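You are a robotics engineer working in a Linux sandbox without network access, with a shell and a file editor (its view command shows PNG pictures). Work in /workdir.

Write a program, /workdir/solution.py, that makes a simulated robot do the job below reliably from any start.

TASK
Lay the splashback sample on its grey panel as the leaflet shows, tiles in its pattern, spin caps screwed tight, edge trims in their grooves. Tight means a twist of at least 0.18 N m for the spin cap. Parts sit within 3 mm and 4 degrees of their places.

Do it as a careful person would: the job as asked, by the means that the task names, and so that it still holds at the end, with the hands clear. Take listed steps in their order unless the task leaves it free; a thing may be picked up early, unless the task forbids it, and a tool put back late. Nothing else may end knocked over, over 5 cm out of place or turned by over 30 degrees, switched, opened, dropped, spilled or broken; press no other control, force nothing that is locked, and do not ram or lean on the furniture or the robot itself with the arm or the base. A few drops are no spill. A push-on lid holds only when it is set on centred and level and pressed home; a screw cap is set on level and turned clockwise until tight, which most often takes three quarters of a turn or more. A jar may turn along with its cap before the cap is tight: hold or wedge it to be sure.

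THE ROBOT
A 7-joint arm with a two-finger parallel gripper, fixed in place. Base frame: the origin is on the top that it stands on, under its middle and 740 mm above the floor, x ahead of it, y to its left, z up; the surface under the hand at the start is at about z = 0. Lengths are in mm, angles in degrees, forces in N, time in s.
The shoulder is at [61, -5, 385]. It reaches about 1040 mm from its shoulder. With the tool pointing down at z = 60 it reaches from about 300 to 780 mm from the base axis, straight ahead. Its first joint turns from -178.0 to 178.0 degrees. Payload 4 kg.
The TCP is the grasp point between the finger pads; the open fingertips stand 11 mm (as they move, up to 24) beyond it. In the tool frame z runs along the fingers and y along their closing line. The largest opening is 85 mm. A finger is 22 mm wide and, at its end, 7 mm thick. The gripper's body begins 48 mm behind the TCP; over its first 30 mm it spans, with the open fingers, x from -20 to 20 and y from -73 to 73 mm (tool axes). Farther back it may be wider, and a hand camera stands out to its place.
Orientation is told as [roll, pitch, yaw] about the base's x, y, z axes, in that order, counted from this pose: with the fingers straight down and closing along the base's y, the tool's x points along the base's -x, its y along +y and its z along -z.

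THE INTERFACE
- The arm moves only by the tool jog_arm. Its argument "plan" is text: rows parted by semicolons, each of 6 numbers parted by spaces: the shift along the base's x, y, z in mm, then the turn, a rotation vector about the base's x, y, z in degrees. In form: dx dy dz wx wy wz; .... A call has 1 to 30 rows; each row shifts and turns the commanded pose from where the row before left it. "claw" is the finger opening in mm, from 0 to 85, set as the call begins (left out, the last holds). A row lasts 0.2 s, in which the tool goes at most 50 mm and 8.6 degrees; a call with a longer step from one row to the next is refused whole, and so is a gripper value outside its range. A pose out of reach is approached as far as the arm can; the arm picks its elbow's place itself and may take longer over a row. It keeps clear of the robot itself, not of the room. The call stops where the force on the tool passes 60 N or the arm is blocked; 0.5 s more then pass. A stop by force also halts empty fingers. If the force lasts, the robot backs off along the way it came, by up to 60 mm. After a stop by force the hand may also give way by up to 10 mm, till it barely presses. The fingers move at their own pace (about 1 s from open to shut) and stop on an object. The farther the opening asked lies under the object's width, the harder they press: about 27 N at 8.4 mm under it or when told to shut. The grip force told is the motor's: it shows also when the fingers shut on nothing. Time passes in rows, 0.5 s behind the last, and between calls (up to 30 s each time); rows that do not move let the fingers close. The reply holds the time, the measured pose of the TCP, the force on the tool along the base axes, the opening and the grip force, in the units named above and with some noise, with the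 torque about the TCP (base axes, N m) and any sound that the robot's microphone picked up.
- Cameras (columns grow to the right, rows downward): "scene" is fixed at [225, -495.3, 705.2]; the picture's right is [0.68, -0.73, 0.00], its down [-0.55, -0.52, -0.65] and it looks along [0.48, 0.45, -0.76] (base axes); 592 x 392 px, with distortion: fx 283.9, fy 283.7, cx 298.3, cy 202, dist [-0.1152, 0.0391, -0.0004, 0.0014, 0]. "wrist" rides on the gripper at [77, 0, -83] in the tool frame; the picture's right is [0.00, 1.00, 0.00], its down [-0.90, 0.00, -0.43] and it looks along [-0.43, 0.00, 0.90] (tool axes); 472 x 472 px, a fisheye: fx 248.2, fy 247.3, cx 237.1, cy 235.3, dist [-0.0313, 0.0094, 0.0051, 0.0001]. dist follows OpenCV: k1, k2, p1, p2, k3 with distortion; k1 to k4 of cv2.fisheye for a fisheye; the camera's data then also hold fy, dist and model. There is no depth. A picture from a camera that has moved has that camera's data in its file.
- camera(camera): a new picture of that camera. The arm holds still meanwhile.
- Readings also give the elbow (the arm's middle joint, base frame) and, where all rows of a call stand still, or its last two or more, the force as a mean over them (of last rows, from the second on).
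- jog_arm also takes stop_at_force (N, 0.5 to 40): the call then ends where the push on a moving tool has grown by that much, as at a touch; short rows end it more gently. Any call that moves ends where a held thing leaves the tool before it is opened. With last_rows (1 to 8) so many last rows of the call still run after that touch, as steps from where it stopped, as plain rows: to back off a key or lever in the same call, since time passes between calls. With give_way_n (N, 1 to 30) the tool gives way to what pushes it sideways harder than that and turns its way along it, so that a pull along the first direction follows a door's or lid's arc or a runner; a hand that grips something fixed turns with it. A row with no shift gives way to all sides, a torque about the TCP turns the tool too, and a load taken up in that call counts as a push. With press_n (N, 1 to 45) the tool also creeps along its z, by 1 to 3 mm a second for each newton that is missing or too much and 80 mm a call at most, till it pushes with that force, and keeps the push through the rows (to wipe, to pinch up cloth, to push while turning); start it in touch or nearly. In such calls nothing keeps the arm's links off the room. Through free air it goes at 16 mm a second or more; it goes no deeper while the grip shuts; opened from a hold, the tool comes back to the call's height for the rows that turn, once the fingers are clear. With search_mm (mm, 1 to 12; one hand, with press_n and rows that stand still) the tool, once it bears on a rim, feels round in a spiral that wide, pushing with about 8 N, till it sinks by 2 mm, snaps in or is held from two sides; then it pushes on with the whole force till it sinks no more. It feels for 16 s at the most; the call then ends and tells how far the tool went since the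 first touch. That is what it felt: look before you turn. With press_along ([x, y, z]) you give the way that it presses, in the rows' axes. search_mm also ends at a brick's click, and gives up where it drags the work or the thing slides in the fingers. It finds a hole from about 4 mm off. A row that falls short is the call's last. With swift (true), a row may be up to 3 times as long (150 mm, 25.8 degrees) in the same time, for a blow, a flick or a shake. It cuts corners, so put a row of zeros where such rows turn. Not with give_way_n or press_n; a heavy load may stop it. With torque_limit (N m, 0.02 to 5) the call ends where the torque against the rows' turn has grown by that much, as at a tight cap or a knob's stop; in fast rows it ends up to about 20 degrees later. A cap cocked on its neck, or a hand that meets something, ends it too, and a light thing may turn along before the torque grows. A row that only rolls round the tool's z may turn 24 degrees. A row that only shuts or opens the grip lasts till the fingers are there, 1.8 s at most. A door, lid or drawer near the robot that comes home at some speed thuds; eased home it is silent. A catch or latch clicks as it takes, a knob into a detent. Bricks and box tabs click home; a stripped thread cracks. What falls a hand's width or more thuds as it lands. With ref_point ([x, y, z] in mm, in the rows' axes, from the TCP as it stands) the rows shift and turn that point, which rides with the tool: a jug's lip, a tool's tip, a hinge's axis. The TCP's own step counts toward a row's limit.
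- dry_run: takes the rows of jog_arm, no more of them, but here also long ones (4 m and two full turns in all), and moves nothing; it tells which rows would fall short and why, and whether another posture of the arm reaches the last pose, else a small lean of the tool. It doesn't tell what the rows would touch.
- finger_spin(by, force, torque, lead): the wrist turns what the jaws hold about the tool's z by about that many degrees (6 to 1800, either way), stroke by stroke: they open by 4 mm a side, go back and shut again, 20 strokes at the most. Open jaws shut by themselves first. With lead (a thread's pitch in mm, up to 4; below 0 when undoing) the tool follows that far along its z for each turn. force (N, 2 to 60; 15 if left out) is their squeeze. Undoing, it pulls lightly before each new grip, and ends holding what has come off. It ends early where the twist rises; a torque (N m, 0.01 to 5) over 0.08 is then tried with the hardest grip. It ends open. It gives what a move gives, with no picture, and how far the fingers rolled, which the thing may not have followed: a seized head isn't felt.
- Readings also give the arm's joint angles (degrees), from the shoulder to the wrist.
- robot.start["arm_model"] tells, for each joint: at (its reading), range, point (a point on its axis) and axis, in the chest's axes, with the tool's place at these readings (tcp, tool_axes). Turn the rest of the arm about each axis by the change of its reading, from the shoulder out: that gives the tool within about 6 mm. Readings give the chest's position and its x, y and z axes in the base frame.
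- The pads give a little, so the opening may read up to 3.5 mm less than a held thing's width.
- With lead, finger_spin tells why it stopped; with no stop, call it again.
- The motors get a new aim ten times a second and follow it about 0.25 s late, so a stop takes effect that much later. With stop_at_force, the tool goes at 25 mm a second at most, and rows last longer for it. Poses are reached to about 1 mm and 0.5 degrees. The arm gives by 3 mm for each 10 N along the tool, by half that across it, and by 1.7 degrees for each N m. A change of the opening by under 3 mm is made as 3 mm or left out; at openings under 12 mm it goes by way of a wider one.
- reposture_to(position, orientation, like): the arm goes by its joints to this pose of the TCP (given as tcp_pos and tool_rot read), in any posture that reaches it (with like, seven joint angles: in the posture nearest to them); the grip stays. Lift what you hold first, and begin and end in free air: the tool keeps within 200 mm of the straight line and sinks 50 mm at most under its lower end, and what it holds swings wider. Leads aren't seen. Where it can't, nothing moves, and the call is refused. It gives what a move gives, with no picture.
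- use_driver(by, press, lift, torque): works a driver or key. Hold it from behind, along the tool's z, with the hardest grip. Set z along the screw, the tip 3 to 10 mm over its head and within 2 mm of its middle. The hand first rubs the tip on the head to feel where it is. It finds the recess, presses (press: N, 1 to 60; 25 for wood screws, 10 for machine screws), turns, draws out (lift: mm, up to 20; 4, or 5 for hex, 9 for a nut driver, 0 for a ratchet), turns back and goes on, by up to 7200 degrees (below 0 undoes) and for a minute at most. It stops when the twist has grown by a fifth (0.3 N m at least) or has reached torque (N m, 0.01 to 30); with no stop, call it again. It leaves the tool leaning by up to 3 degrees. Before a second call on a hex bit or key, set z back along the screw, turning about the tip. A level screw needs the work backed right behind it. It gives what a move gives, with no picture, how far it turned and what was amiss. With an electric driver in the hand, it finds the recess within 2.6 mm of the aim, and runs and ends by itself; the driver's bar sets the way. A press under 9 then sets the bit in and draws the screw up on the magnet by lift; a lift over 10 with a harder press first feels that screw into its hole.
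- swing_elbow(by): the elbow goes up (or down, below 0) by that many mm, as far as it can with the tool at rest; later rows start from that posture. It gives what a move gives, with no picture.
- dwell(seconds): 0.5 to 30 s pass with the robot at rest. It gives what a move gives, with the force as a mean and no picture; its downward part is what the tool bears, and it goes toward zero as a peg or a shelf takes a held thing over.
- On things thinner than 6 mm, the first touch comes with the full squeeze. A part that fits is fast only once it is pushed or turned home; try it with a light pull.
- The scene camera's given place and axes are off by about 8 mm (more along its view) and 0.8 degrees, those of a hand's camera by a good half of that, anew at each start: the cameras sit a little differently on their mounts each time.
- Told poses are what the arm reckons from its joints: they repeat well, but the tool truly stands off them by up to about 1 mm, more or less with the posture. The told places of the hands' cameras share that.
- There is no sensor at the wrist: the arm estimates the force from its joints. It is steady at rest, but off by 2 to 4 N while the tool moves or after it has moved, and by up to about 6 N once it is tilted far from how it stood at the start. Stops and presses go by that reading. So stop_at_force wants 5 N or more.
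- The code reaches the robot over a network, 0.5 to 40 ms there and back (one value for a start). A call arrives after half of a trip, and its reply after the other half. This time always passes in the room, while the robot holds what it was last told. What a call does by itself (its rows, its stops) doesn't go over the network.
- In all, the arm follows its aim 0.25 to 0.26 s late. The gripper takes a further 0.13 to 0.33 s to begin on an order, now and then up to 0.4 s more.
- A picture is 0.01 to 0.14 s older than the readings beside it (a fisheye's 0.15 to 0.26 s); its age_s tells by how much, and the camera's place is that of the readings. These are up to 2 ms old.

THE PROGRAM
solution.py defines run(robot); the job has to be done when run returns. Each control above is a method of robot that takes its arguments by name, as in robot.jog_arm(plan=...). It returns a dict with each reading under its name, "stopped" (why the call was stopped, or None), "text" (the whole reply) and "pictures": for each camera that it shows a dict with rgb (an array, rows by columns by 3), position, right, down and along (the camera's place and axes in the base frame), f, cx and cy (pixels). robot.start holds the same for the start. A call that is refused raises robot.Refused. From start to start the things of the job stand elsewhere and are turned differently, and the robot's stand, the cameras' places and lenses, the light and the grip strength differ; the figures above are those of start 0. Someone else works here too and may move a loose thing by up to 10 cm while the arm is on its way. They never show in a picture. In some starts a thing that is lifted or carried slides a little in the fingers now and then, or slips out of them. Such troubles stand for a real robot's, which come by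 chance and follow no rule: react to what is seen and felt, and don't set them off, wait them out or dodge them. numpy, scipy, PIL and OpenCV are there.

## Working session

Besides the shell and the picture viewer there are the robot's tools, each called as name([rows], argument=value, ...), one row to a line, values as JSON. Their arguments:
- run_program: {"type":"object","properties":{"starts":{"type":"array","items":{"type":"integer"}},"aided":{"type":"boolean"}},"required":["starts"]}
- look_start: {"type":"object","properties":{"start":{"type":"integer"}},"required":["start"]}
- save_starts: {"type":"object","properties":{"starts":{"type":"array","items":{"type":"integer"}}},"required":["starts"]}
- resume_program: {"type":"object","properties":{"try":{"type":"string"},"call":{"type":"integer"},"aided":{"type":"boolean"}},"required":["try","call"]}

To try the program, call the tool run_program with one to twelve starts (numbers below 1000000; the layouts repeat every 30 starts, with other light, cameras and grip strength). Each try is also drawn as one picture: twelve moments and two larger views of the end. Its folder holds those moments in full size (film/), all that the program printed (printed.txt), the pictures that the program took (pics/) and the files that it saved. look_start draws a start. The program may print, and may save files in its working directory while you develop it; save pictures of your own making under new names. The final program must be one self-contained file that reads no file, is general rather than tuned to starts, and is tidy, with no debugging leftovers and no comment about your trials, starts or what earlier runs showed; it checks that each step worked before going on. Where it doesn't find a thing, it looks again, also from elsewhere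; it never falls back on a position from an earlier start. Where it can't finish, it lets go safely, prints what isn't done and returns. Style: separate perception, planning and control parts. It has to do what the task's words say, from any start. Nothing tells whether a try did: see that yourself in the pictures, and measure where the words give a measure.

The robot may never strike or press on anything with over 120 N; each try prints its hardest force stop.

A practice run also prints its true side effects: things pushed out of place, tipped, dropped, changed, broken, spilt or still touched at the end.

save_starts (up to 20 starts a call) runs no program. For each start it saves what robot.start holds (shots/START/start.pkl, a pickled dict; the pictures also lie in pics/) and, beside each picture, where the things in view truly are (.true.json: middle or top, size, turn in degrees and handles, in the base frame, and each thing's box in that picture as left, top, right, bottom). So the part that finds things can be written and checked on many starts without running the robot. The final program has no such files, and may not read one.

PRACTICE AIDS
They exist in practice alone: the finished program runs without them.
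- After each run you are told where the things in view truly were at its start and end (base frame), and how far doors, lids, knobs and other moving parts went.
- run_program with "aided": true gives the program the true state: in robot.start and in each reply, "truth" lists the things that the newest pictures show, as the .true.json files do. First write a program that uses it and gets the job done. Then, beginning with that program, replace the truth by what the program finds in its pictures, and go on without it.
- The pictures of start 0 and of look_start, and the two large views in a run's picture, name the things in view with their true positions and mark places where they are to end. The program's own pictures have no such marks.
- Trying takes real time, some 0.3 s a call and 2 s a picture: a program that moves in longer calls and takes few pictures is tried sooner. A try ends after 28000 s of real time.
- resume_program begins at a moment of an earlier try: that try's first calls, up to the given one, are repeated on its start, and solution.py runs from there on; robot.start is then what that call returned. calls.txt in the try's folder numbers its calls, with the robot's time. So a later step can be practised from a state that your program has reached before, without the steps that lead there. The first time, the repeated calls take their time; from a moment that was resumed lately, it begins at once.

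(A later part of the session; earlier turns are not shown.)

```bash
cd /workdir && cat src/r_job.py
```

```text
# ========================================================================= the job

SURVEY = ((-300, -290), (-430, -130), (-290, -60), (0, -290), (260, -330), (410, -280), (300, -140), (440, -50), (300, 10))
FARTHER = ((-430, -300), (-330, 60), (-120, -150), (120, -150), (130, -320), (540, -170), (300, -440), (-330, -440), (420, 100), (-480, 30))
THREAD, CAP_WIDTH, TWIST = 3.0, 27.3, 0.35      # the cap's pitch and width, and the torque in N m at which its last strokes end
PATIENCE = 25                                   # steps for one place


class Job:
    def __init__(self, robot):
        self.room = Room()
        router = Router(Kinematics(robot.start), self.room)
        self.planner, self.arm = Planner(router), Arm(robot, router)
        self.slots, self.taken_from = [], None

    # ---- getting to know the bench

    def find_work(self):
        """Find the panel and the leaflet, and read the pattern."""
        arm, room = self.arm, self.room
        arm.follow([shifted(arm.aim, Z * max(0, 340 - arm.aim[2, 3]))], claw=85.0)
        for bearing in (0, 40, -40, 80, -80):
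            panel, score = find_panel([arm.look_at(turn(Z, bearing) @ X * 370, 430)])
            if score < SURE:
                continue
            views = []
            for x, y in ((-70, 70), (90, 70), (100, 140), (-20, 0)):
                views.append(arm.look_at(apply(panel, (x, y, -PANEL_TOP)), 400))
                panel, score = calibrate(views, panel)
                if score < SURE:
                    break
                leaflet, score = find_leaflet(views, panel)
                pattern = read_pattern(views, leaflet)
                if len(views) > 1 and score > SURE and pattern:
                    room.panel, room.leaflet, room.unexplored, self.slots = panel, leaflet, 64.0, slots_for(pattern)
                    return
        raise Trouble("the panel and the leaflet were not found")

    def calibrate(self):
        arm, room = self.arm, self.room
        stations = ((60, 0, 0), (40, -20, -45), (0, 20, -90), (-40, -20, -135), (-60, 0, 180))
        views = [arm.look_at(apply(room.panel, (x, y, 0)), 165, [yaw_of(room.panel) + yaw]) for x, y, yaw in stations]
        room.panel, score = calibrate(views, room.panel)
        arm.optics.grey = chroma(shade(views, apply(room.panel, lattice(range(-140, 141, 10), range(-70, 71, 10), [0]))))
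        trace("calibrate", score, difference(np.eye(4), arm.optics.mount), room.panel[:3, 3], yaw_of(room.panel))

    def survey(self):
        arm, room = self.arm, self.room
        heading = yaw_of(room.leaflet)
        views = [arm.look_at(apply(room.leaflet, (x, y, 0)), 270, [heading, heading + 180]) for x, y in SURVEY]
        room.trays = [(shape, find_tray(shape, views, room.leaflet, side)[0]) for shape, side in ((TILE_TRAY, -1), (PARTS_TRAY, 1))]
        review(views, room)
        room.unexplored = 0.0
        trace("survey", {k: room.missing(k) for k in KIT if room.missing(k)})

    def look_around(self, point, height=210.0):
        """Two pictures of the point, from different sides."""
        first = self.arm.look_at(point + Z * 10, height)
        side = unit(np.cross(Z, point)) * 45
        return [first, self.arm.look_at(point + side * np.sign(side @ (point - first.pose[:3, 3]) + 1e-6), height - 30, [yaw_of(first.tool) + d for d in (90, 270)])]

    def review_around(self, point, height=210.0):
        """Bring the tray and the parts round the point up to date."""
        views = self.look_around(point, height)
        track_trays(views, self.room, point)
        review(views, self.room)

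    def examine(self, part):
        """Look closely at a part, a trim from its sides and ends; returns whether it is there. If not, it is forgotten."""
        part.studied = True
        if part.shape.ends:
            for _ in range(2):
                end, point = part.shape.points[:, 0].max() + 40, part.middle + Z * 5
                stations = [(yaw_of(part.T) + turned, distance) for turned, distance in ((0, end), (90, 55), (180, end), (270, 55))]
                views = [self.arm.look_at(point - turn(Z, yaw) @ X * distance, 155, [yaw]) for yaw, distance in stations]
                track_trays(views, self.room, part.middle)
                there = study(part, views, self.room)
                if not there or part.score > 1.7 * SURE or np.linalg.norm(part.middle + Z * 5 - point) < 10:
                    break
        else:
            there = track(part, self.look_around(part.middle, 170), self.room)
        trace("examined", part.kind, there, part.score, part.middle, tilt_of(part.T), true_near(part.middle, part.kind.split()[-1]))
        if not there:
            self.room.forget(part)
            self.room.phantoms += [part] * part.doubtful
        return there

    def inspect(self):
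        """Look at the sample: find the panel if it has been moved, and take note of the parts that are no longer in their places."""
        room = self.room
        views = [self.arm.look_at(apply(room.panel, (x, 0, 0)), 215) for x in (-70, 70, 0)]
        panel, score = track_panel(views, room)
        if score < SURE:
            raise Trouble("the panel is not in sight")
        room.move_panel(panel)
        review(views, room)
        for slot in self.open_slots():
            if slot.shape.ends and room.missing(slot.kind) > 0 and in_groove(slot, views, room):
                room.parts.append(Part(slot.kind, room.panel @ slot.local, SURE))
        for part in [part for part in room.parts if part.slot and part.kind != "cap"]:
            if not (in_groove(part.slot, views, room, part) if part.shape.ends else track(part, views, room) and part.slot.holds(part.T, room.panel)):
                trace("DOUBT", part.slot.name, part.slot.offset(part.T, room.panel))
                part.T = room.panel @ part.slot.local
                if self.examine(part) and not part.slot.holds(part.T, room.panel, 1.15):
                    trace("OUT", part.slot.name, part.slot.offset(part.T, room.panel))
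                    part.slot = None
            if part.slot:
                part.T = room.panel @ part.slot.local

    def find(self, kind):
        """Make sure that a loose part of the kind is known, looking farther and farther from its tray or from where it was lost."""
        room, (_, tray) = self.room, self.room.trays[kind not in COLOURS]
        origin = self.arm.tool if any(part.kind == kind for part in room.dropped) else tray
        stations = sorted(apply(room.leaflet, [(x, y, 0) for x, y in SURVEY + FARTHER]), key=lambda point: np.hypot(*(point - origin[:3, 3])[:2]))
        for point in stations:
            for part in sorted(room.loose(), key=lambda part: -part.score):
                if part in room.parts and part.shape.ends and not part.studied and not part.shape.stands_tall(part.T) \
                        and (part.kind == kind or room.on_panel(part) or (part.doubtful and "trim" in kind)):
                    self.examine(part)
            if room.loose(kind):
                return
            with contextlib.suppress(NoWay):
                self.review_around(point, 250)
        room.phantoms.clear()

    # ---- taking and putting down

    def pick(self, plan):
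        """Take the part, after a close look at it; returns the plan as it stands after that look."""
        arm, room, planner, part = self.arm, self.room, self.planner, plan.part
        arm.grip(85)
        views = [] if part.shape.ends else [arm.look_at(part.middle, 180, [yaw_of(plan.pick.tool) + 180 + d for d in (45, -45)])]
        for _ in range(3):
            arm.travel([plan.pick.posture])
            views.append(arm.look())
            before = part.T
            if not (track(part, views[-1:], room) and track(part, views, room)):
                room.forget(part)
                raise Trouble(f"the {part.shape.name} is no longer where it was")
            trace("pick", part.kind, part.middle, tilt_of(part.T), part.score, difference(before, part.T), true_near(part.middle, part.kind.split()[-1]))
            same = planner.transfers(part, planner.picks(part, part.T, arm.joints, [plan.grasp]), plan.goal)
            plan = next(iter(same or planner.transfers(part, planner.picks(part, part.T, arm.joints), plan.goal)), None)
            if not plan:
                raise Trouble(f"the {part.shape.name} cannot be taken as planned")
            if np.abs(plan.pick.posture - arm.joints).max() < 12:
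                break
        part.tried, part.studied = part.tried + [plan.grasp], False
        arm.grip(plan.pick.opening)
        arm.move(shifted(plan.pick.tool, plan.pick.way))
        arm.feel(-plan.pick.way, 9.0, 5.0)
        if apart(arm.tool, plan.pick.tool)[0] > 3.5:
            raise Trouble(f"the fingers met something on their way to the {part.shape.name}")
        arm.grip(0)
        if arm.gap < 2 or arm.gap > plan.grasp.width + 2.5:
            if arm.gap < 2 and part.paint == "grey" and room.on_panel(part):
                room.phantoms.append(part)
            if part in room.phantoms or part.shape.stands_tall(part.T):
                room.forget(part)
            raise Trouble(f"the fingers did not shut on the {part.shape.name}")
        if arm.gap < plan.grasp.width - 2.5:        # held by some edge: that will do to bring it into the open
            plan = plan._replace(grasp=plan.grasp._replace(width=arm.gap, exact=False), goal=planner.parking(part, [part.shape.resting_turn(part.T)]))
            if arm.feel(Z * 6, 6.0, 2.0):
                raise Trouble(f"the fingers hold something other than the {part.shape.name}")
        room.parts.remove(part)
        arm.part, arm.grasp, self.taken_from, part.tried = part, plan.grasp, part.T, []
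        arm.move(shifted(arm.aim, Z * 12), shifted(arm.aim, plan.pick.way + Z * 5), step=8.0)
        return plan

    def sight(self):
        """Look at the held part; returns the picture and whether the part has moved in the fingers."""
        arm, view = self.arm, self.arm.look()
        H, score = in_hand(arm.part, arm.grasp.H, view)
        distance, angle = apart(inverse(H), inverse(arm.grasp.H))
        trace("sight", score, difference(inverse(arm.grasp.H), inverse(H)))
        if score > 0.7 * SURE:
            arm.grasp = arm.grasp._replace(H=H)
        arm.part.T = view.tool @ inverse(arm.grasp.H)
        return view, score > 0.7 * SURE and (distance > 5 or angle > 4)

    def carry(self, goal):
        """Bring the held part to the start of its way down to the goal; returns that transfer and a picture from there."""
        arm, planned = self.arm, self.arm.grasp
        moved = self.sight()[1]
        for _ in range(3):
            here = Stop(arm.tool, None, arm.joints, arm.gap)
            plans = self.planner.transfers(arm.part, [(0, arm.grasp, here)], goal, 3)
            if not (plans or moved or goal.slot):
                plans = self.planner.transfers(arm.part, [(0, planned, here)], goal, 3)
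            if not plans:
                break
            arm.travel(plan.place.posture for plan in plans)
            view, moved = self.sight()
            if not moved:
                return min(plans, key=lambda plan: np.abs(plan.place.posture - arm.joints).max()), view
        raise Trouble(f"the {arm.part.shape.name} cannot be put down as it is held")

    def release(self, stop):
        """Let go of the held part where it is and draw back; returns the part."""
        arm, part = self.arm, self.arm.part
        part.T = arm.tool @ inverse(arm.grasp.H)
        self.room.parts.append(part)
        arm.let_go(stop.opening)
        arm.follow([shifted(arm.aim, stop.way)], 8.0)
        arm.grip(85)
        return part

    def put_down(self, goal):
        """Set the held part on a free place. If it cannot rest as it is held, see where it falls."""
        arm = self.arm
        plan, _ = self.carry(goal)
        arm.move(shifted(plan.target @ arm.grasp.H, Z * 28))
        self.sight()
        arm.move(shifted(plan.target @ arm.grasp.H, Z * 22), step=6.0)
        tall = arm.part.shape.stands_tall(plan.target)
        arm.feel(-Z * (62 if tall else 32), 6.0, 2.0)
        part = self.release(plan.place)
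        if part.shape.slope(plan.target) > 2 or (abs(part.T[2, 3] - plan.target[2, 3]) > 6 and not tall):
            self.room.forget(part)
            review(self.look_around(part.middle * (1, 1, 0)), self.room)
        else:
            part.T = shifted(plan.target, (part.T - plan.target)[:3, 3] * (1, 1, 0))
        trace("put down", part.kind, part.middle, true_near(part.middle))

    def poke(self, stop, way, force, shift=0 * Z):
        """From the stop, push along the way with the shut fingertips, drag what they press on by the shift, and draw back."""
        arm = self.arm
        arm.grip(0)
        arm.travel([stop.posture])
        arm.move(shifted(stop.tool, stop.way * 0.3))
        arm.home_in(stop.tool)
        arm.feel(way, force, 1.5)
        if shift.any():
            arm.wipe(shift)
        back = shifted(arm.aim, -unit(way) * min(np.linalg.norm(way), 12))
        arm.follow([back, shifted(back, stop.way)], 8.0)
        arm.grip(85)

    def shove(self, plan):
        """Push or drag a part toward where it can be taken."""
        part, before = plan.part, plan.part.middle
        if not self.examine(part) or np.linalg.norm(part.middle - before) > 2.5:
            return
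        shift = (plan.way + plan.shift) * (1, 1, 0)
        self.planner.shoves.append((before, unit(shift)))
        self.poke(plan.stop, plan.way, 6.0 if plan.shift.any() else 10.0, plan.shift)
        self.room.forget(part)
        review(self.look_around(part.middle + shift), self.room)
        trace("shoved", part.kind, plan.way, plan.shift, [(p.middle.round(1), true_near(p.middle)) for p in self.room.loose(part.kind)])

    # ---- fitting parts into the sample

    def aim_at(self, view):
        """The panel's pose as the picture shows it. Part and panel are measured in one picture, so that the camera's errors cancel."""
        panel, score = track_panel([view], self.room, [box.grown(1.5) for box in self.arm.part.boxes()])
        trace("panel", score, difference(self.room.panel, panel))
        if score < 0.7 * SURE:
            raise Trouble("the panel is no longer where it was")
        self.room.move_panel(panel)
        return panel

    def hover(self, slot):
        """Bring the held part over its place, following the panel if it has been moved; returns the transfer, and its target on the panel."""
        for _ in range(3):
            before = self.room.panel
            plan, view = self.carry(slot.goal(before))
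            self.aim_at(view)
            if apart(before @ slot.local, self.room.panel @ slot.local)[0] < 8:
                return plan, inverse(before) @ plan.target
        raise Trouble("the panel does not keep its place")

    def take_aim(self, slot, local):
        """Measure the held part against the panel from close by.

        A trim hides its groove, so it is set down beside it. That also levels it and tells how deep it sits in the fingers.
        """
        arm = self.arm
        arm.move(shifted(self.room.panel @ slot.aside @ local @ arm.grasp.H, Z * (slot.entry + 9)))
        if not slot.shape.ends:
            self.aim_at(self.sight()[0])
            return
        if not arm.feel(-Z * (slot.entry + 20), 9.0, 2.0):
            raise Trouble("the trim does not meet the panel")
        view, before = arm.look(), arm.grasp.H
        arm.part.T = view.tool @ inverse(before)
        arm.grasp = arm.grasp._replace(H=on_tongue(arm.part, before, view, self.aim_at(view)))
        trace("touch", difference(inverse(before), inverse(arm.grasp.H)), (view.tool @ inverse(arm.grasp.H))[:3, 3], true_near(arm.part.middle, "trim"))
        arm.move(shifted(arm.aim, Z * 6), step=4.0)

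    def lower(self, slot, seat):
        """Lower the held part till the tool is at the seat or is stopped; returns how high it stays, and whether feeling round made it sink."""
        arm = self.arm
        arm.feel(Z * (seat[2, 3] - arm.tool[2, 3] - (0 if slot.cell[1] else 2.5)))
        first = arm.tool[2, 3] - seat[2, 3]
        if slot.shape is POST and first > 1.2:
            arm.wiggle_in()
        height = arm.tool[2, 3] - seat[2, 3]
        trace("lowered", first, height, difference(arm.tool, seat))
        return height, first - height > 3.5

    def slide_in(self, slot, start, way, seat):
        """Dip the held trim's front end into its groove, slide it along the way to the groove's end, and lower it level."""
        arm = self.arm
        dip = np.cross(Z, unit(way)) * np.degrees(4.5 / (2 * slot.shape.boxes[1].half[0]))
        arm.home_in(nudged(start, np.r_[Z * 2, dip]) @ arm.grasp.H)
        if self.lower(slot, seat)[0] < 4:
            met = arm.feel(2 * way, 6.0, 1.5)
            trace("slid", met, slot.offset(arm.tool @ inverse(arm.grasp.H), self.room.panel))
            arm.move(nudged(arm.aim @ inverse(arm.grasp.H), np.r_[-0.6 * unit(way), -dip]) @ arm.grasp.H, step=1.0)

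    def insert(self, slot):
        """Fit the held part into its place, and let go of it."""
        arm, room = self.arm, self.room
        plan, local = self.hover(slot)
        for count, (x, y) in enumerate(slot.tries):
            self.take_aim(slot, local)
            target, axes = room.panel @ local, (room.panel @ slot.local)[:3, :3]
            start, seat = shifted(target, axes @ (x, y, slot.entry + 3)), plan.goal.tools(target, arm.grasp)
            if slot.shape.ends and x:
                self.slide_in(slot, start, -x * axes[:, 0], seat)
            else:
                arm.home_in(start @ arm.grasp.H)
            height, sank = self.lower(slot, seat)
            self.sight()
            trace("inserted", slot.offset(arm.part.T, room.panel), true_near(arm.part.middle, slot.name.split()[-1]))
            if slot.shape is CAP and height < 6:
                arm.move(shifted(arm.aim, Z * (slot.entry + 15)), step=6.0)
                arm.grasp = arm.grasp._replace(H=END_FOR_END @ arm.grasp.H)
                raise Trouble("the cap does not catch on the thread: it is upside down")
            nearly = height < 11 and slot.within_reach(arm.part.T, room.panel) if slot.shape is TILE else slot.shape is POST and count > 1 and height < 8
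            if -5 < height < slot.slack or sank or nearly:
                self.check(self.release(plan.place), slot)
                return
            arm.move(shifted(arm.aim, Z * max(5, slot.entry + 9 - height)), step=6.0)
        raise Trouble(f"the {slot.name} does not go in")

    def check(self, part, slot):
        """Look at a part that has just been let go of in the sample."""
        arm, room = self.arm, self.room
        if slot.shape is CAP:
            self.cap_height(part, slot)
            return
        before = part.T
        part.T = min(lookalikes(part.shape, room.panel @ slot.local), key=lambda T: apart(T, before)[1])
        views = [arm.look(), arm.look_at(part.middle + unit(np.cross(Z, arm.tool[:3, 0])) * 40, 150, [yaw_of(arm.tool) + d for d in (90, 270)])]
        panel, score = track_panel(views, room)
        if score > SURE:
            room.move_panel(panel)
        if not (self.examine(part) if part.shape.ends else track(part, views, room, [before])):
            room.forget(part)
            raise Trouble(f"the {slot.name} is not in its place")
        trace("RESULT", slot.name, part.score, slot.offset(part.T, room.panel), part.middle, true_near(part.middle, slot.name.split()[-1]))

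    def align(self, part, slot):
        """Push a tile that lies nearly in its place till it sits well."""
        for _ in range(5):
            push = slot.within_reach(part.T, self.room.panel) and slot.correction(part.T, self.room.panel)
            stop = push and self.planner.push(part, *push, self.arm.joints)
            trace("nudge", push, stop and lean_of(stop.tool))
            if not stop:
                return
            _, direction, run_up = push
            self.poke(stop, direction * run_up, 16.0 if direction[2] else 8.0)
            self.check(part, slot)

    def cap_height(self, part, slot):
        """How high the cap stands above the tiles, by a picture; its pose is brought up to date."""
        view, seat = self.arm.look(), self.room.panel @ slot.local
        guesses = search(CAP, [seat], lattice((-1.5, 0, 1.5), (-1.5, 0, 1.5), np.arange(-2, slot.entry + 3)), [view], 1, "red")
        T, score = best_fit(CAP, guesses, [view], free=np.eye(6)[:3], stiffness=np.array([1, 1, 0.02]))
        trace("cap", score, T[:3, 3] - seat[:3, 3])
        if score < 0.7 * SURE:
            raise Trouble("the cap is not on its post")
        part.T = T
        return T[2, 3] - seat[2, 3]

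    def stroke(self, start, centre, sweep, opening, **limit):
        """Turn the cap by one stroke and go back with open fingers; returns how far it was turned."""
        def along(angle):
            return flat_pose(*(centre - Z * THREAD * angle / 360), -angle) @ inverse(pose(centre)) @ start

        arm = self.arm
        arm.grip(0)
        if abs(arm.gap - CAP_WIDTH) > 2.5:
            raise Trouble("the fingers did not shut on the cap")
        stopped = arm.follow([along(a) for a in np.linspace(0, sweep, sweep // 6 + 1)[1:]], turn_step=8.0, **limit)
        turned = float(np.clip(-difference(start, arm.aim)[5], 0, sweep - 1)) if stopped else sweep
        trace("stroke", turned, arm.state["torque"])
        arm.grip(opening)
        arm.follow([along(a) for a in np.linspace(turned, 0, int(turned / 7.5) + 2)[1:]], turn_step=8.0)
        return turned

    def tighten(self, part, slot):
        """Turn the cap clockwise till it is down on the tiles and resists at once, three strokes in a row, or has been turned well past that.

        A stop later in a stroke may come from the friction in the arm's joints, so it does not count.
        """
        arm, seat = self.arm, self.room.panel @ slot.local
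        stop, sweep = self.planner.strokes(seat, arm.joints)
        if not stop:
            raise Trouble("the cap is out of reach for turning")
        arm.grip(stop.opening + 8)
        arm.travel([stop.posture])
        arm.move(shifted(stop.tool, Z * 12))
        arm.home_in(stop.tool)
        start, centre = arm.aim, seat[:3, 3] + (arm.aim - stop.tool)[:3, 3]
        height = self.cap_height(part, slot)
        for _ in range(6):
            last = height < 6
            left, resisted = 360 * (height + 2.5 * THREAD if last else min(height - 4, 2 * THREAD)) / THREAD, 0
            while left > 0 and resisted < 3:
                turned = self.stroke(start, centre, sweep, stop.opening, **{"torque_limit": TWIST} if last else {})
                left, resisted = left - turned, resisted + 1 if turned < 25 else 0
            height = self.cap_height(part, slot)
            if last and height < 3:
                arm.grip(stop.opening + 8)
                arm.move(shifted(arm.aim, stop.way))
                part.T = seat
                return
        raise Trouble("the cap does not go down")

    # ---- the job, step by step

    def advance(self, slot):
        """Take one step toward filling the slot."""
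        room = self.room
        self.find(slot.kind)
        for part in room.loose(slot.kind):
            if slot.within_reach(part.T, room.panel):
                if slot.shape is CAP:
                    self.tighten(part, slot)
                if slot.shape is TILE:
                    self.align(part, slot)
                if slot.holds(part.T, room.panel):
                    part.T, part.slot = room.panel @ slot.local, slot
                    return
        plan = self.planner.next_step(slot, self.arm.joints)
        if not plan:
            raise Trouble(f"no {slot.shape.name} was found that can be taken")
        if isinstance(plan, Shove):
            return self.shove(plan)
        trace("plan", plan.cost, "slot" if plan.goal.slot else "park", lean_of(plan.pick.tool), lean_of(plan.place.tool), plan.grasp.width)
        plan = self.pick(plan)
        return self.insert(slot) if plan.goal.slot else self.put_down(plan.goal)

    def free_hand(self):
        """Put down what is held, or else open the fingers, and draw the hand up."""
        arm = self.arm
        if arm.part:
            arm.follow([shifted(arm.aim, Z * max(0, 85 - apply(arm.tool, arm.body)[:, 2].min()))], 10.0)
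            self.sight()
            goal = self.planner.unloading(arm.part, arm.grasp, Stop(arm.tool, None, arm.joints, arm.gap))
            self.put_down(goal or Goal([(self.taken_from, 0)], PICK_RISE))
        arm.grip(min(85, arm.gap + 10))
        arm.follow([shifted(arm.aim, Z * max(0, 110 - arm.tool[2, 3]))], 10.0)
        arm.grip(85)

    def recover(self):
        """After some trouble: free the hand, and see how things lie around it and, while a part is lost, back along its last way."""
        room, here, back = self.room, self.arm.tool[:3, 3], self.arm.came_from
        points = np.linspace(here, back, int(np.linalg.norm(here - back) / 130 + 1.5)) * (1, 1, 0)
        self.free_hand()
        for point in points:
            with contextlib.suppress(NoWay):
                self.review_around(point)
            if not room.dropped:
                break
        if PANEL.boxes[0].moved(room.panel).distance(points).min() < 80:
            self.inspect()

    def open_slots(self):
        return [slot for slot in self.slots if not any(part.slot is slot for part in self.room.parts)]

    def work(self):
        self.find_work()
        self.calibrate()
        self.survey()
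        self.assemble()

    def assemble(self):
        steps, troubled, inspected = collections.Counter(), False, False
        while self.open_slots() or not inspected:
            slot = next(iter(self.open_slots()), None)
            steps[slot] += 1
            if steps[slot] > PATIENCE:
                raise Trouble("too many tries")
            mark(self, slot)
            try:
                if troubled:
                    troubled = False
                    self.recover()
                elif not slot or (slot.kind == "cap" and slot.name.startswith("far left") and steps[slot] == 1):
                    self.inspect()
                    inspected = not slot
                else:
                    self.advance(slot)
            except (Trouble, self.arm.robot.Refused) as trouble:
                print(f"{slot.name if slot else 'last look'}: {trouble}")
                trace("TROUBLE", trouble)
                troubled = True

    def finish(self):
        """Leave the hand empty and clear of the work, and tell what is not done."""
        for _ in range(3):
            try:
                self.free_hand()
                break
            except (Trouble, self.arm.robot.Refused) as trouble:
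                print(f"letting go: {trouble}")
        undone = [slot.name for slot in self.open_slots()] if self.slots else ["the whole sample"]
        print("Not done: " + ", ".join(undone) + "." if undone else "The sample is laid.")
```

```bash
cd /workdir && cat src/e_find.py | sed -n 60,136p; sed -n 170,225p src/b_shapes.py; cat src/d_fit.py; cat src/l_route.py; cat src/p_arm.py
```

```text
def find_panel(views):
    """The panel's pose and its score, starting from the yellow label on its near edge."""
    guesses = []
    for view in views:
        r, g, b = np.moveaxis(cv2.GaussianBlur(view.tone, (0, 0), 1.0), 2, 0)
        yellow = np.minimum(r, g + 0.15) - b
        stands_out = yellow - cv2.morphologyEx(yellow, cv2.MORPH_OPEN, np.ones((41, 41), np.uint8))
        for pixels in blobs(cv2.dilate(np.uint8((stands_out > 0.3) & (yellow > 0.5)), np.ones((3, 3))) * view.clear, 60):
            middle, heading, (length, width) = main_axis(view.ground(pixels, PANEL_TOP))
            if 50 < length < 160 and width < 35 and np.hypot(*middle[:2]) < 800:
                poses = [flat_pose(*middle, heading + turned) @ pose((0, 95, 0)) for turned in (-3, 0, 3, 177, 180, 183)]
                shifts = lattice(range(-24, 25, 4), (-4, 0, 4), [0]) @ turn(Z, heading).T
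                guesses += search(PANEL, poses, shifts, [view], keep=1)
    T, score = best_fit(PANEL, guesses, views, free=RISING, reaches=(9, 6, 4, 3, 2))
    return (T if T is None else shifted(T, Z * (PANEL_TOP - T[2, 3]))), score


def calibrate(views, panel):
    """Work out the camera's error on its bracket from pictures of the panel; returns the panel's pose and a score."""
    optics, shifts = views[0].optics, lattice(range(-16, 17, 2), range(-16, 17, 2), [0])
    poses = [panel @ flat_pose(0, 0, z, yaw) for z in range(-12, 13, 4) for yaw in (-1.5, 0, 1.5)]
    fits = [(view, *best_fit(PANEL, search(PANEL, poses, shifts, [view], 2, points=150), [view])) for view in views]
    seen = [(view, inverse(view.pose) @ T) for view, T, score in fits if score > SURE]
    if not seen:
        return panel, 0.0

    def misfit(x):
        errors = [difference(view.told @ nudged(np.eye(4), x) @ T, nudged(panel, x[6:] @ SLIDING)) for view, T in seen]
        return np.r_[np.ravel(errors * np.array([1, 1, 1, 2, 2, 2])), x[:6] / [4, 4, 8, 0.5, 0.5, 0.5]]

    def relatives(x):
        return [inverse(view.told @ nudged(mount, x)) @ nudged(panel, x[6:] @ SLIDING) for view, _ in seen]

    x = least_squares(misfit, np.zeros(9), loss="soft_l1").x
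    mount, panel = nudged(np.eye(4), x), nudged(panel, x[6:] @ SLIDING)
    x, score = adjust(PANEL, [view for view, _ in seen], relatives, np.r_[0.2, 0.2, 0.05, 5, 5, 5, 0, 0, 0], (4, 3, 2, 1.5))
    optics.mount = nudged(mount, x)
    return nudged(panel, x[6:] @ SLIDING), score


def find_leaflet(views, panel):
    """The pose of the leaflet's foot, which stands somewhere behind the panel, and its score."""
    poses = [panel @ flat_pose(0, 0, -PANEL_TOP, yaw) for yaw in range(-20, 21, 2)]
    shifts = lattice(range(-140, 141, 5), range(100, 281, 4), [0]) @ panel[:3, :3].T
    return best_fit(LEAFLET, search(LEAFLET, poses, shifts, views, keep=4), views, free=SLIDING)


def find_tray(shape, views, leaflet, side):
    """The pose of the tray on that side (-1 is left) of the leaflet, and its score."""
    poses = [leaflet @ flat_pose(340 * side, -120, 0, yaw) for yaw in range(-12, 13)]
    shifts = lattice(range(-72, 73, 4), range(-72, 73, 4), [0]) @ leaflet[:3, :3].T
    views = facing(views, poses[0][:3, 3], 4)
    return best_fit(shape, search(shape, poses, shifts, views), views, free=SLIDING)


COLOURS = ("blue", "green", "cream")
PRINTED_CHROMA = np.array([[-0.30, 0.30], [-0.40, -0.17], [0.05, -0.13]])     # against the paper


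def shade(views, points):
    """The median tone at the points, over all pictures that show them."""
    tones = np.concatenate([sample(view.tone, view.project(points))[view.shows(points)] for view in views])
    return np.median(tones, 0) if len(tones) else None


def read_pattern(views, leaflet):
    """The colour that the leaflet's view from above gives each tile, by (column, row); None if it is unclear."""
    patch, cells = lattice((-8, -4, 0, 4, 8), (-3, 0, 3), [0]), list(itertools.product((-1, 0, 1), repeat=2))
    paper = shade(views, apply(leaflet @ SHEET, patch + (26, 45, 0)))
    tones = [shade(views, apply(leaflet @ SHEET, patch + (103 + 34.5 * i, 48 + 17.9 * j, 0))) for i, j in cells]
    if paper is None or any(tone is None for tone in tones):
        return None
    misfit = np.linalg.norm(chroma(np.array(tones) - paper)[:, None] - PRINTED_CHROMA, axis=2)
    chosen = linear_sum_assignment(np.repeat(misfit, 3, 1))[1] // 3
    return {cell: COLOURS[k] for cell, k in zip(cells, chosen)} if np.sum(chosen != misfit.argmin(1)) == 0 else None
        edges[a < 0.25, 5] = 0
        edges = edges[np.where(self.rounded, a * b < 0, np.maximum(a, b) > 0.12)]
        for box in self.hiders:
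            edges = edges[~box.hides(edges[:, 0], eye)]
        return edges


# The panel's frame lies in its top face: x along it, y from the worktop edge to the leaflet.
# A part's frame lies in the middle of its underside, with z up and x along its length.
PANEL_TOP, TRAY_TOP, POCKET, POCKET_DEPTH = 24.0, 9.0, 27.2, 5.0
PITCH = np.array([104.0, 54.0])
POCKETS = [PITCH * (i, j) / 2 for j in (1, -1) for i in (-1, 1)]
SHORT_GROOVES, LONG_GROOVE, GROOVE_WIDTH = [(-161.1, -0.8), (161.1, -0.8)], (0, 85.9), 4.2
POST_HEIGHT, TILE_HEIGHT, CAP_HEIGHT, TRIM_HEIGHT, TONGUE = 43.0, 10.0, 24.8, 25.0, 5.0
BISCUIT = 3.0                       # a tile's sides are bare up to this height
UPSET = pose(Z * (TRIM_HEIGHT + TONGUE), turn(X, 180))      # leaves a trim's bar in place, with the tongue on its other side
END_FOR_END = pose(Z * CAP_HEIGHT, turn(Y, 180))            # leaves a cap in place, the other way up
SHEET = pose(R=turn(X, 60))         # the leaflet's face, from the middle of its foot


def panel_shape():
    shape = Shape("panel", [Box.span((-175, 175), (-105, 105), (-PANEL_TOP, 0))], 3.0)
    ends = np.array([-0.5, 0.5])
    for x, y in POCKETS:
        shape.rectangle(x + POCKET * ends, y + POCKET * ends, 0, dark=True)
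    for x, y in SHORT_GROOVES:
        shape.rectangle(x + GROOVE_WIDTH * ends, y + 136.8 * ends, 0, dark=True)
    shape.rectangle(281.3 * ends, LONG_GROOVE[1] + GROOVE_WIDTH * ends, 0, dark=True)
    shape.rectangle((-55.4, 55.4), (-102.7, -88.2), 0)
    shape.step = 6.0
    shape.rectangle((-175.3, 175.3), (-105, 105.1), 0)
    return shape


def leaflet_shape():
    shape = Shape("leaflet", [], 10.0)
    shape.rectangle((-214.5, 214.5), (0, 305), 0)
    shape.step = 3.0
    shape.rectangle((45, 161), (13, 82.5), 0, dark=True)
    shape.edges = shape.edges @ SHEET[:3, :3].T
    return shape


def post_shape():
    base, arm, tip, half, neck = Box.span((-13, 13), (-13, 13), (0, 4)), 7.0, 5.6, 1.5, POST_HEIGHT - 2.5
    shape = Shape("post", [base, Box.span((-arm, arm), (-half, half), (4, POST_HEIGHT)),
                           Box.span((-half, half), (-arm, arm), (4, POST_HEIGHT))], 1.2)
    shape.hiders = [base] + [Box(box.T, box.half - np.where(box.half > 2, 1.0, 0)) for box in shape.boxes[1:]]
    shape.ups = unit([Z] + [u - Z * (13 - arm) / (neck - 4) for u in (X, Y, -X, -Y)])
    shape.box_edges(base)
    for u, v in ((X, Y), (Y, X), (-X, Y), (-Y, X)):
        top = Z * POST_HEIGHT
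        shape.line(u * tip - v * half + top, u * tip + v * half + top, Z, Z, -u)
        for side in (v, -v):
            shape.line((u + side) * half + top, u * tip + side * half + top, Z, Z, -side)
            shape.line(u * arm + side * half + Z * 4, u * arm + side * half + Z * neck, u, side)

class Matches:
    """For one picture: where the edges of a shape were found, near where they were expected."""

    def __init__(self, view, shape, relative, reach, hiders=()):
        eye = inverse(relative)[:3, 3]
        edges = shape.visible(eye)
        for box in hiders:
            edges = edges[~box.hides(edges[:, 0], eye)]
        at, ahead, *sides = (view.pixels(apply(relative, edges[:, 0] + 0.2 * d)) for d in (0, edges[:, 1], edges[:, 4], edges[:, 5]))
        normal = unit(ahead - at) @ [[0, 1], [-1, 0]]
        offsets = np.arange(-reach - 1, reach + 1.01, 0.5)
        keep = sample(view.clear, at[:, None] + normal[:, None] * np.array([-1.5, 1.5])[:, None]).min(1, initial=1) > 0.99 \
            if len(edges) else np.zeros(0, bool)
        self.view, self.points, self.normal, at = view, edges[keep, 0], normal[keep], at[keep]
        self.weight = self.found = self.strength = np.zeros(len(at))
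        if not len(at):
            return
        along = self.normal @ [[0, 1], [-1, 0]]
        line = at[:, None] + self.normal[:, None] * offsets[:, None]
        profile = sum(sample(view.light, line + k * along[:, None]) for k in (-1, 0, 1))
        slope = (profile[:, 2:] - profile[:, :-2]) / (GAMMA * profile.mean(1, keepdims=True))
        grey = slope.mean(2)
        contrast = np.sqrt(grey ** 2 + 3 * np.sum((slope - grey[..., None]) ** 2, 2))
        brighter, inward = (np.sign(np.round(np.sum((side[keep] - at) * self.normal, 1), 6))[:, None] for side in sides)
        contrast *= grey * brighter >= 0
        left, mid, right = contrast[:, :-2], contrast[:, 1:-1], contrast[:, 2:]
        nearness = np.exp(-(offsets[2:-2] / reach) ** 2)
        face = sample(view.tone, at + self.normal * inward * (reach + 4))
        inside = sample(view.tone, line[:, 2:-2] + (self.normal * inward)[:, None] * 2.2)
        alike = np.exp(-np.sum((inside - face[:, None]) ** 2, 2) * np.abs(inward) / 0.3 ** 2)
        merit = np.sqrt(mid) * nearness * alike * ((mid >= left) & (mid >= right) & (mid > 0.018) & (alike > 0.2))
        pick = np.arange(len(at)), merit.argmax(1)
        a, b, c = left[pick], mid[pick], right[pick]
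        self.found = np.sum(at * self.normal, 1) + offsets[2:-2][pick[1]] + 0.25 * (a - c) / (a - 2 * b + c - 1e-9)
        self.strength = b * (merit[pick] > 0)
        self.weight = np.minimum(self.strength / 0.08, 1)

    def errors(self, relative):
        """How far, in pixels, each edge point lies off its match for this pose in the camera's frame."""
        return np.sum(self.view.pixels(apply(relative, self.points)) * self.normal, 1) - self.found


def adjust(shape, views, relatives, stiffness, reaches, hiders=()):
    """Find the numbers x for which the shape, at the camera-frame poses relatives(x), lies on its edges.

    `stiffness` holds each number near 0. Returns x, and the share of the edges that was found.
    """
    x, steps = np.zeros(len(stiffness)), np.eye(len(stiffness)) * 0.05
    for reach in reaches:
        matches = [Matches(view, shape, T, reach, hiders) for view, T in zip(views, relatives(x))]
        weight = np.concatenate([m.weight for m in matches] + [[]])
        if np.count_nonzero(weight) < 8:
            return x, 0.0

        def errors(x):
            return np.concatenate([m.errors(T) for m, T in zip(matches, relatives(x))])

        error = errors(x)
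        J = np.stack([errors(x + step) - error for step in steps], 1) / 0.05
        for _ in range(4):
            w = weight / (1 + (error / (0.15 + 0.15 * reach)) ** 2)
            step = -np.linalg.solve(J.T @ (J * w[:, None]) + np.diag(np.add(stiffness, 0.05)), J.T @ (w * error) + stiffness * x)
            x, error = x + step, error + J @ step
    return x, float(np.sum(weight * np.exp(-(error / 0.8) ** 2)) / (len(weight) + 15))


def nudged(T, x):
    """The pose shifted by x[:3] and turned about its own origin by x[3:], in base axes."""
    return pose(T[:3, 3] + x[:3], turn(x[3:6]) @ T[:3, :3])


ANY_WAY, SLIDING, RISING = np.eye(6), np.eye(6)[[0, 1, 5]], np.eye(6)[[0, 1, 2, 5]]
SURE = 0.30        # the score from which a fit counts as the thing


def fit(shape, T, views, free=ANY_WAY, reaches=(5, 3, 2, 1.5), stiffness=0.02, hiders=()):
    """The pose near T that matches the pictures best, moved only along the rows of `free`, and its score."""
    cameras = [inverse(view.pose) for view in views]
    local = [box.moved(inverse(T)) for box in hiders]

    def relatives(x):
        moved = nudged(T, x @ free)
        return [camera @ moved for camera in cameras]

    x, score = adjust(shape, views, relatives, stiffness * np.ones(len(free)), reaches, local)
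    return nudged(T, x @ free), score


@functools.lru_cache(None)
def hand_points(gap, step):
    boxes = hand_boxes(gap)
    return np.concatenate([box.surface(step if box.high[2] > -15 else 2.5 * step) for box in boxes])


ARM_RADIUS = 65.0
JOINT_COST = np.array([1, 1, 1.5, 1, 1.5, 1.5, 0.7]) / 200


class Router:
    """Finds postures for tool poses, and ways between them that keep clear of the room."""

    def __init__(self, kinematics, room):
        self.kinematics, self.room = kinematics, room

    def options(self, tools, near):
        """For each tool pose its cheapest posture, coming from the joint angles `near`, and the cost."""
        q, strain = self.kinematics.postures(tools)
        cost = strain + np.abs(q - near) @ JOINT_COST
        pick = np.arange(len(q)), cost.argmin(1)
        return q[pick], cost[pick]

    def clearances(self, q, body):
        """For each row of joint angles, the clearance of the arm and of the points `body` on its tool."""
        obstacles, tall = self.room.obstacles(), self.room.tall_things()
        for tool, link, mast in zip(self.kinematics.forward(q)[0], self.kinematics.links(q), self.kinematics.from_mast(q)):
            yield min(clearance(apply(tool, body), obstacles), clearance(link, tall, 100) - ARM_RADIUS, mast - 75)

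    def _clear(self, way, body):
        """Whether the way keeps its distance from all things; near its ends it may be as close as the ends are."""
        q = np.concatenate([np.linspace(a, b, int(np.abs(b - a).max() / 3) + 2) for a, b in zip(way, way[1:])])
        first, last = self.clearances(q[[0, -1]], body)
        steps = np.arange(len(q))
        gain = 2 * np.maximum(steps - 1.5, 0)
        needed = np.minimum(18, np.minimum(first - 2 + gain, last - 2 + gain[::-1]))
        order = np.argsort(steps % 4, kind="stable")
        return all(gap >= least for gap, least in zip(self.clearances(q[order], body), needed[order]))

    def _via(self, q, body, level, radius=None):
        """A posture near q with the body above the level, and the tool upright at that distance from the base if one is given; as a list."""
        T = self.kinematics.forward(q[None])[0][0]
        if radius:
            T = pointing_down(unit(T[:3, 3] * (1, 1, 0)) * radius + Z * T[2, 3], np.degrees(np.arctan2(-T[0, 1], T[1, 1])))
        rise = max(0, level - apply(T, body)[:, 2].min())
        if not radius and rise < 3:
            return [q]
        found, cost = self.options(shifted(T, Z * rise), q)
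        return [found[0]] if np.isfinite(cost[0]) else []

    def _exit(self, q, body):
        """The postures that lead from q to where the hand is free to rise: out from under the robot's foot plate, if need be."""
        T = self.kinematics.forward(q[None])[0][0]
        steps = [turn(Z, a) @ unit(T[:3, 3] * (1, 1, 0)) * d for d in (35, 70, 110) for a in (0, 40, -40, 80, -80)]
        found, cost = self.options(np.array([shifted(T, step + Z * 4) for step in steps]), q)
        ways = [[q]] + [[q, out] for out in found[np.isfinite(cost)]]
        return next((way for way in ways if self._clear(way + (self._via(way[-1], body, 180) or way[-1:]), body)), [q])

    def _ways(self, a, b, body):
        """Ways from a to b, the low ones first: what slips from the fingers there does not fall far."""
        yield [a, b]
        leave, arrive = self._exit(a, body), self._exit(b, body)[::-1]
        a, b = leave[-1], arrive[0]
        for level in (55, 84, 105, 135, 200, 290, 370):
            up, down = self._via(a, body, level), self._via(b, body, level)
            for shares, radii in (((), [None]), ((0.33, 0.67), [None]), ((0.5,), (480, 400, 340)), ((0.25,), (480, 400)),
                                  ((0.2, 0.7), (400, 340)), ((0, 1), [400]), ((0, 0.5, 1), (400, 340, 480))):
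                for radius in radii:
                    yield leave + up + [q for share in shares for q in self._via(a + (b - a) * share, body, level, radius)] + down + arrive

    def route(self, a, b, body):
        """Postures that lead from a to b in short legs, or None."""
        for way in self._ways(a, b, body):
            if self._clear(way, body):
                legs = [(p, q) for p, q in zip(way, way[1:]) if np.abs(q - p).max() > 0.01]
                return [stop for p, q in legs for stop in np.linspace(p, q, int(np.abs(q - p)[:6].max() / 70) + 2)[1:]]
        return None

    def viewpoints(self, point, height, near, body, yaws=None):
        """Postures that put the camera about `height` over the point, with the tool near one of the yaws; the best first."""
        outward = unit((point - self.kinematics.shoulder) * (1, 1, 0))
        tools, penalty = [], []
        offsets = {0: 0, 70: 1.4, -70: 1.4, 150: 3, -150: 15, -240: 30}     # outward, with their costs; the last two are for points out of reach
        for turned, rise, out, lean in itertools.product(range(-150, 181, 30), (0, 50, 110), offsets, (0, 20)):
            yaw = turned + (yaws[0] if yaws else 0)
            R = turn(np.cross(Z, outward), lean) @ turn(Z, yaw) @ TOOL_DOWN
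            tools.append(pose(point + Z * (height + rise) + outward * out - R @ CAMERA, R))
            off = min(abs((yaw - wanted + 180) % 360 - 180) for wanted in yaws or [yaw])
            penalty.append(rise / 35 + offsets[out] + lean / 12 + off / 25)
        q, cost = self.options(np.array(tools), near)
        cost += penalty
        return (q[k] for k in np.argsort(cost) if np.isfinite(cost[k]) and next(self.clearances(q[k, None], body)) >= 22)


# ========================================================================= control

class Trouble(Exception):
    """A step did not go as planned."""


class NoWay(Trouble):
    """The arm has not moved, because no clear way was found."""


class Arm:
    """The robot's controls. `aim` is the commanded pose, to which the rows of a jog add.

    `part` is what the hand holds and `grasp` how; every move checks that it is still there.
    """

    def __init__(self, robot, router):
        self.robot, self.router, self.state = robot, router, robot.start
        self.aim, self.optics = self.tool, Optics()
        self.part = self.grasp = None
        self.came_from = self.tool[:3, 3]

    @property
    def tool(self):
        return pose(self.state["tcp_pos"], Rotation.from_euler("xyz", self.state["tool_rot"], degrees=True).as_matrix() @ TOOL_DOWN)

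    @property
    def joints(self):
        return np.array(self.state["joint angles"], float)

    @property
    def gap(self):
        return float(np.clip(self.state["finger_gap"], 0, 85))

    @property
    def body(self):
        """Points on the hand and on what it holds, in the tool frame."""
        hand = hand_points(round(self.gap), 11.0)
        return np.r_[hand, apply(inverse(self.grasp.H), self.part.shape.points[::3])] if self.part else hand

    def command(self, name, **arguments):
        """Run a control; returns why it was stopped, or None."""
        self.came_from = self.tool[:3, 3]
        self.state = getattr(self.robot, name)(**arguments)
        stopped = self.state["stopped"] or ("it fell short" if apart(self.tool, self.aim)[0] > 6 else None)
        if stopped:
            self.aim = self.tool
        if self.part and self.gap < self.grasp.width - 4:
            self.router.room.forget(self.part)
            self.part = None
            raise Trouble("the part slipped out of the fingers")
        return stopped

    def follow(self, poses, step=20.0, turn_step=6.0, **options):
        """Move through the poses in straight lines, by at most so much a row; returns why it was stopped, or None."""
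        rows = []
        for a, b in zip([self.aim] + poses, poses):
            distance, angle = apart(a, b)
            count = int(max(distance / step, angle / turn_step) + 0.999) or 1
            rows += [(difference(a, b) / count, between(a, b, (k + 1) / count)) for k in range(count)]
        for first in range(0, len(rows), 30):
            batch = rows[first:first + 30]
            self.aim = batch[-1][1]
            stopped = self.command("jog_arm", plan=";".join(" ".join("%.3f" % v for v in row) for row, _ in batch), **options)
            if stopped:
                return stopped
        return None

    def move(self, *poses, step=15.0):
        if self.follow(list(poses), step):
            raise Trouble("the hand was stopped")

    def home_in(self, T):
        """Come down to the pose T, always by the same way, so that the joints' lag can be made up for."""
        aim = T
        for _ in range(4):
            self.move(nudged(aim, np.array([2, 2, 7, 0, 0, 1.0])), shifted(aim, Z * 5), aim, step=4.0)
            error = difference(self.tool, T)
            if np.linalg.norm(error[:2]) < 0.25 and abs(error[5]) < 0.15:
                return
            aim = nudged(aim, error)

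    def feel(self, way, force=7.0, step=3.0):
        """Move along the way; returns whether the tool met something. A stop counts if a second push gets no farther."""
        end, stopped_at = shifted(self.aim, way), None
        while self.follow([end], step, stop_at_force=force):
            if stopped_at is not None and apart(stopped_at, self.tool)[0] < 2:
                return True
            stopped_at = self.tool
        return False

    def wiggle_in(self):
        """Press down and feel round in a spiral till the held part sinks."""
        self.command("jog_arm", plan="0 0 0 0 0 0;0 0 0 0 0 0", press_n=12.0, search_mm=3.0, press_along=[0, 0, -1])
        self.aim = self.tool

    def wipe(self, shift):
        """Move by the level shift while pressing down."""
        self.follow([self.aim] * 4 + [shifted(self.aim, shift)], 4.0, press_n=10.0, press_along=[0, 0, -1])
        self.aim = self.tool

    def grip(self, gap):
        self.follow([self.aim], claw=float(np.clip(gap, 0, 85)))

    def let_go(self, gap):
        self.part = None
        self.grip(gap)

    def leg(self, a, b, halvings=3):
        """Go by the joints from posture a to b; returns why it was stopped, or None. A leg that is refused is halved, and in the end jogged."""
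        before, T = self.aim, self.router.kinematics.forward(b[None])[0][0]
        angles = Rotation.from_matrix(T[:3, :3] @ TOOL_DOWN).as_euler("xyz", degrees=True)
        try:
            self.aim = T
            return self.command("reposture_to", position=T[:3, 3].tolist(), orientation=angles.tolist(), like=b.tolist())
        except self.robot.Refused:
            self.aim, middle = before, (a + b) / 2
        if halvings and np.abs(b - a).max() > 6:
            return self.leg(a, middle, halvings - 1) or self.leg(middle, b, halvings - 1)
        return self.follow([T], 10.0)

    def travel(self, postures):
        """Go by the joints to the first of the postures to which there is a clear way."""
        for goal in itertools.islice(postures, 5):
            route = self.router.route(self.joints, goal, self.body)
            if route is not None and not any(self.leg(a, b) for a, b in zip([self.joints] + route, route)):
                return
            self.router.kinematics.shunned.append(goal)
            if route is not None:
                raise Trouble("the arm was stopped on its way")
        raise NoWay("there is no clear way")

    def look(self):
        self.command("dwell", seconds=0.5)
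        return View(self.robot.camera(camera="wrist")["pictures"]["wrist"], self.tool, round(self.gap), self.optics)

    def look_at(self, point, height, yaws=None):
        self.travel(self.router.viewpoints(np.array(point, float), height, self.joints, self.body, yaws))
        return self.look()
```

```bash
cd /workdir && cat a38.py; ls; ls runs 2>/dev/null | tail -20
```

```text
from dev import *
import os
def series(run,s,step):
    d=f'runs/{run}_start{s}/pics/'; fs=sorted((f[:-4] for f in os.listdir(d) if f.endswith('wrist.png')),key=lambda f:int(f.split('_')[0]))[1:]
    cams=[l.split() for l in open(f'runs/{run}_start{s}/calls.txt') if l.split()[-1]=='camera']
    o=Optics()
    def V(f):
        j=json.load(open(d+f+'.json')); j['rgb']=rd(d+f+'.png'); v=View(j,np.eye(4),85,o); return View(j,v.told@inverse(NOM),85,o)
    vs=[V(f) for f in fs[:3]]; panel,_=find_panel(vs[:1]); panel,_=calibrate(vs[1:],panel); L,sc=find_leaflet(vs[1:],panel)
    return fs,cams,V,L,sc
if __name__=='__main__':
    fs,cams,V,L,sc=series('024',324,1); print(L[:3,3],yaw_of(L),sc)
    for f,c in zip(fs,cams):
        if not 1100<float(c[1])<1600: continue
        v=V(f); sh=np.mean(v.shows(apply(L@SHEET,lattice(range(-200,201,20),range(10,300,20),[0]))))
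        T,s=fit(LEAFLET,L,[v],SLIDING,(6,3,2))
        print(f,c[:2],v.tool[:3,3].round(),'lean %.0f'%lean_of(v.tool),'shown %.2f score %.2f'%(sh,s),'%.1f'%apart(T,L)[0])
_r.py
a1.py
a10.py
a11.py
a12.py
a13.py
a14.py
a15.py
a16.py
a17.py
a18.py
a19.py
a2.py
a20.py
a21.py
a22.py
a23.py
a24.py
a25.py
a26.py
a27.py
a3.py
a30.py
a31.py
a32.out
a32.py
a33.py
a34.py
a35.py
a36.py
a36a.out
a36b.out
a37.py
a38.py
a4.py
a5.py
a6.py
a7.py
a8.py
a9.py
build.py
capsights.pkl
dev.py
devold.py
e1.py
e10.py
e2.py
e3.py
e4.py
e5.py
e6.py
e7.py
e8.py
e9.py
ed.py
exams.pkl
explib.py
final.py
final_024.py
hold.pkl
lint.py
m0.pkl
mk.sh
mkex.py
mkhold.py
mkr.py
mktrims.py
o1.txt
o2.txt
p1.py
p2.py
p3.py
pics
refusals.pkl
rf.py
rf2.py
rf3.py
rf4.py
room1.pkl
room20.pkl
routes.pkl
runs
s324.pkl
shots
solution.py
src
src_015
src_016
src_018
src_021
src_022
src_023
src_024
start0
t1.py
t2.py
t3.py
t4.py
t5.py
t6.py
t7.py
t8.py
t9.py
tc.py
td.py
th.py
ti.py
tp.py
tp2.out
tp2.py
tr.sh
trims.pkl
tt.py
util.py
v
v24.py
023_start252
023_start263
023_start264
023_start265
023_start267
023_start268
023_start269
024_start320
024_start321
024_start322
024_start323
024_start324
024_start325
024_start326
024_start327
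024_start328
024_start329
024_start330
024_start331
025_start324
```

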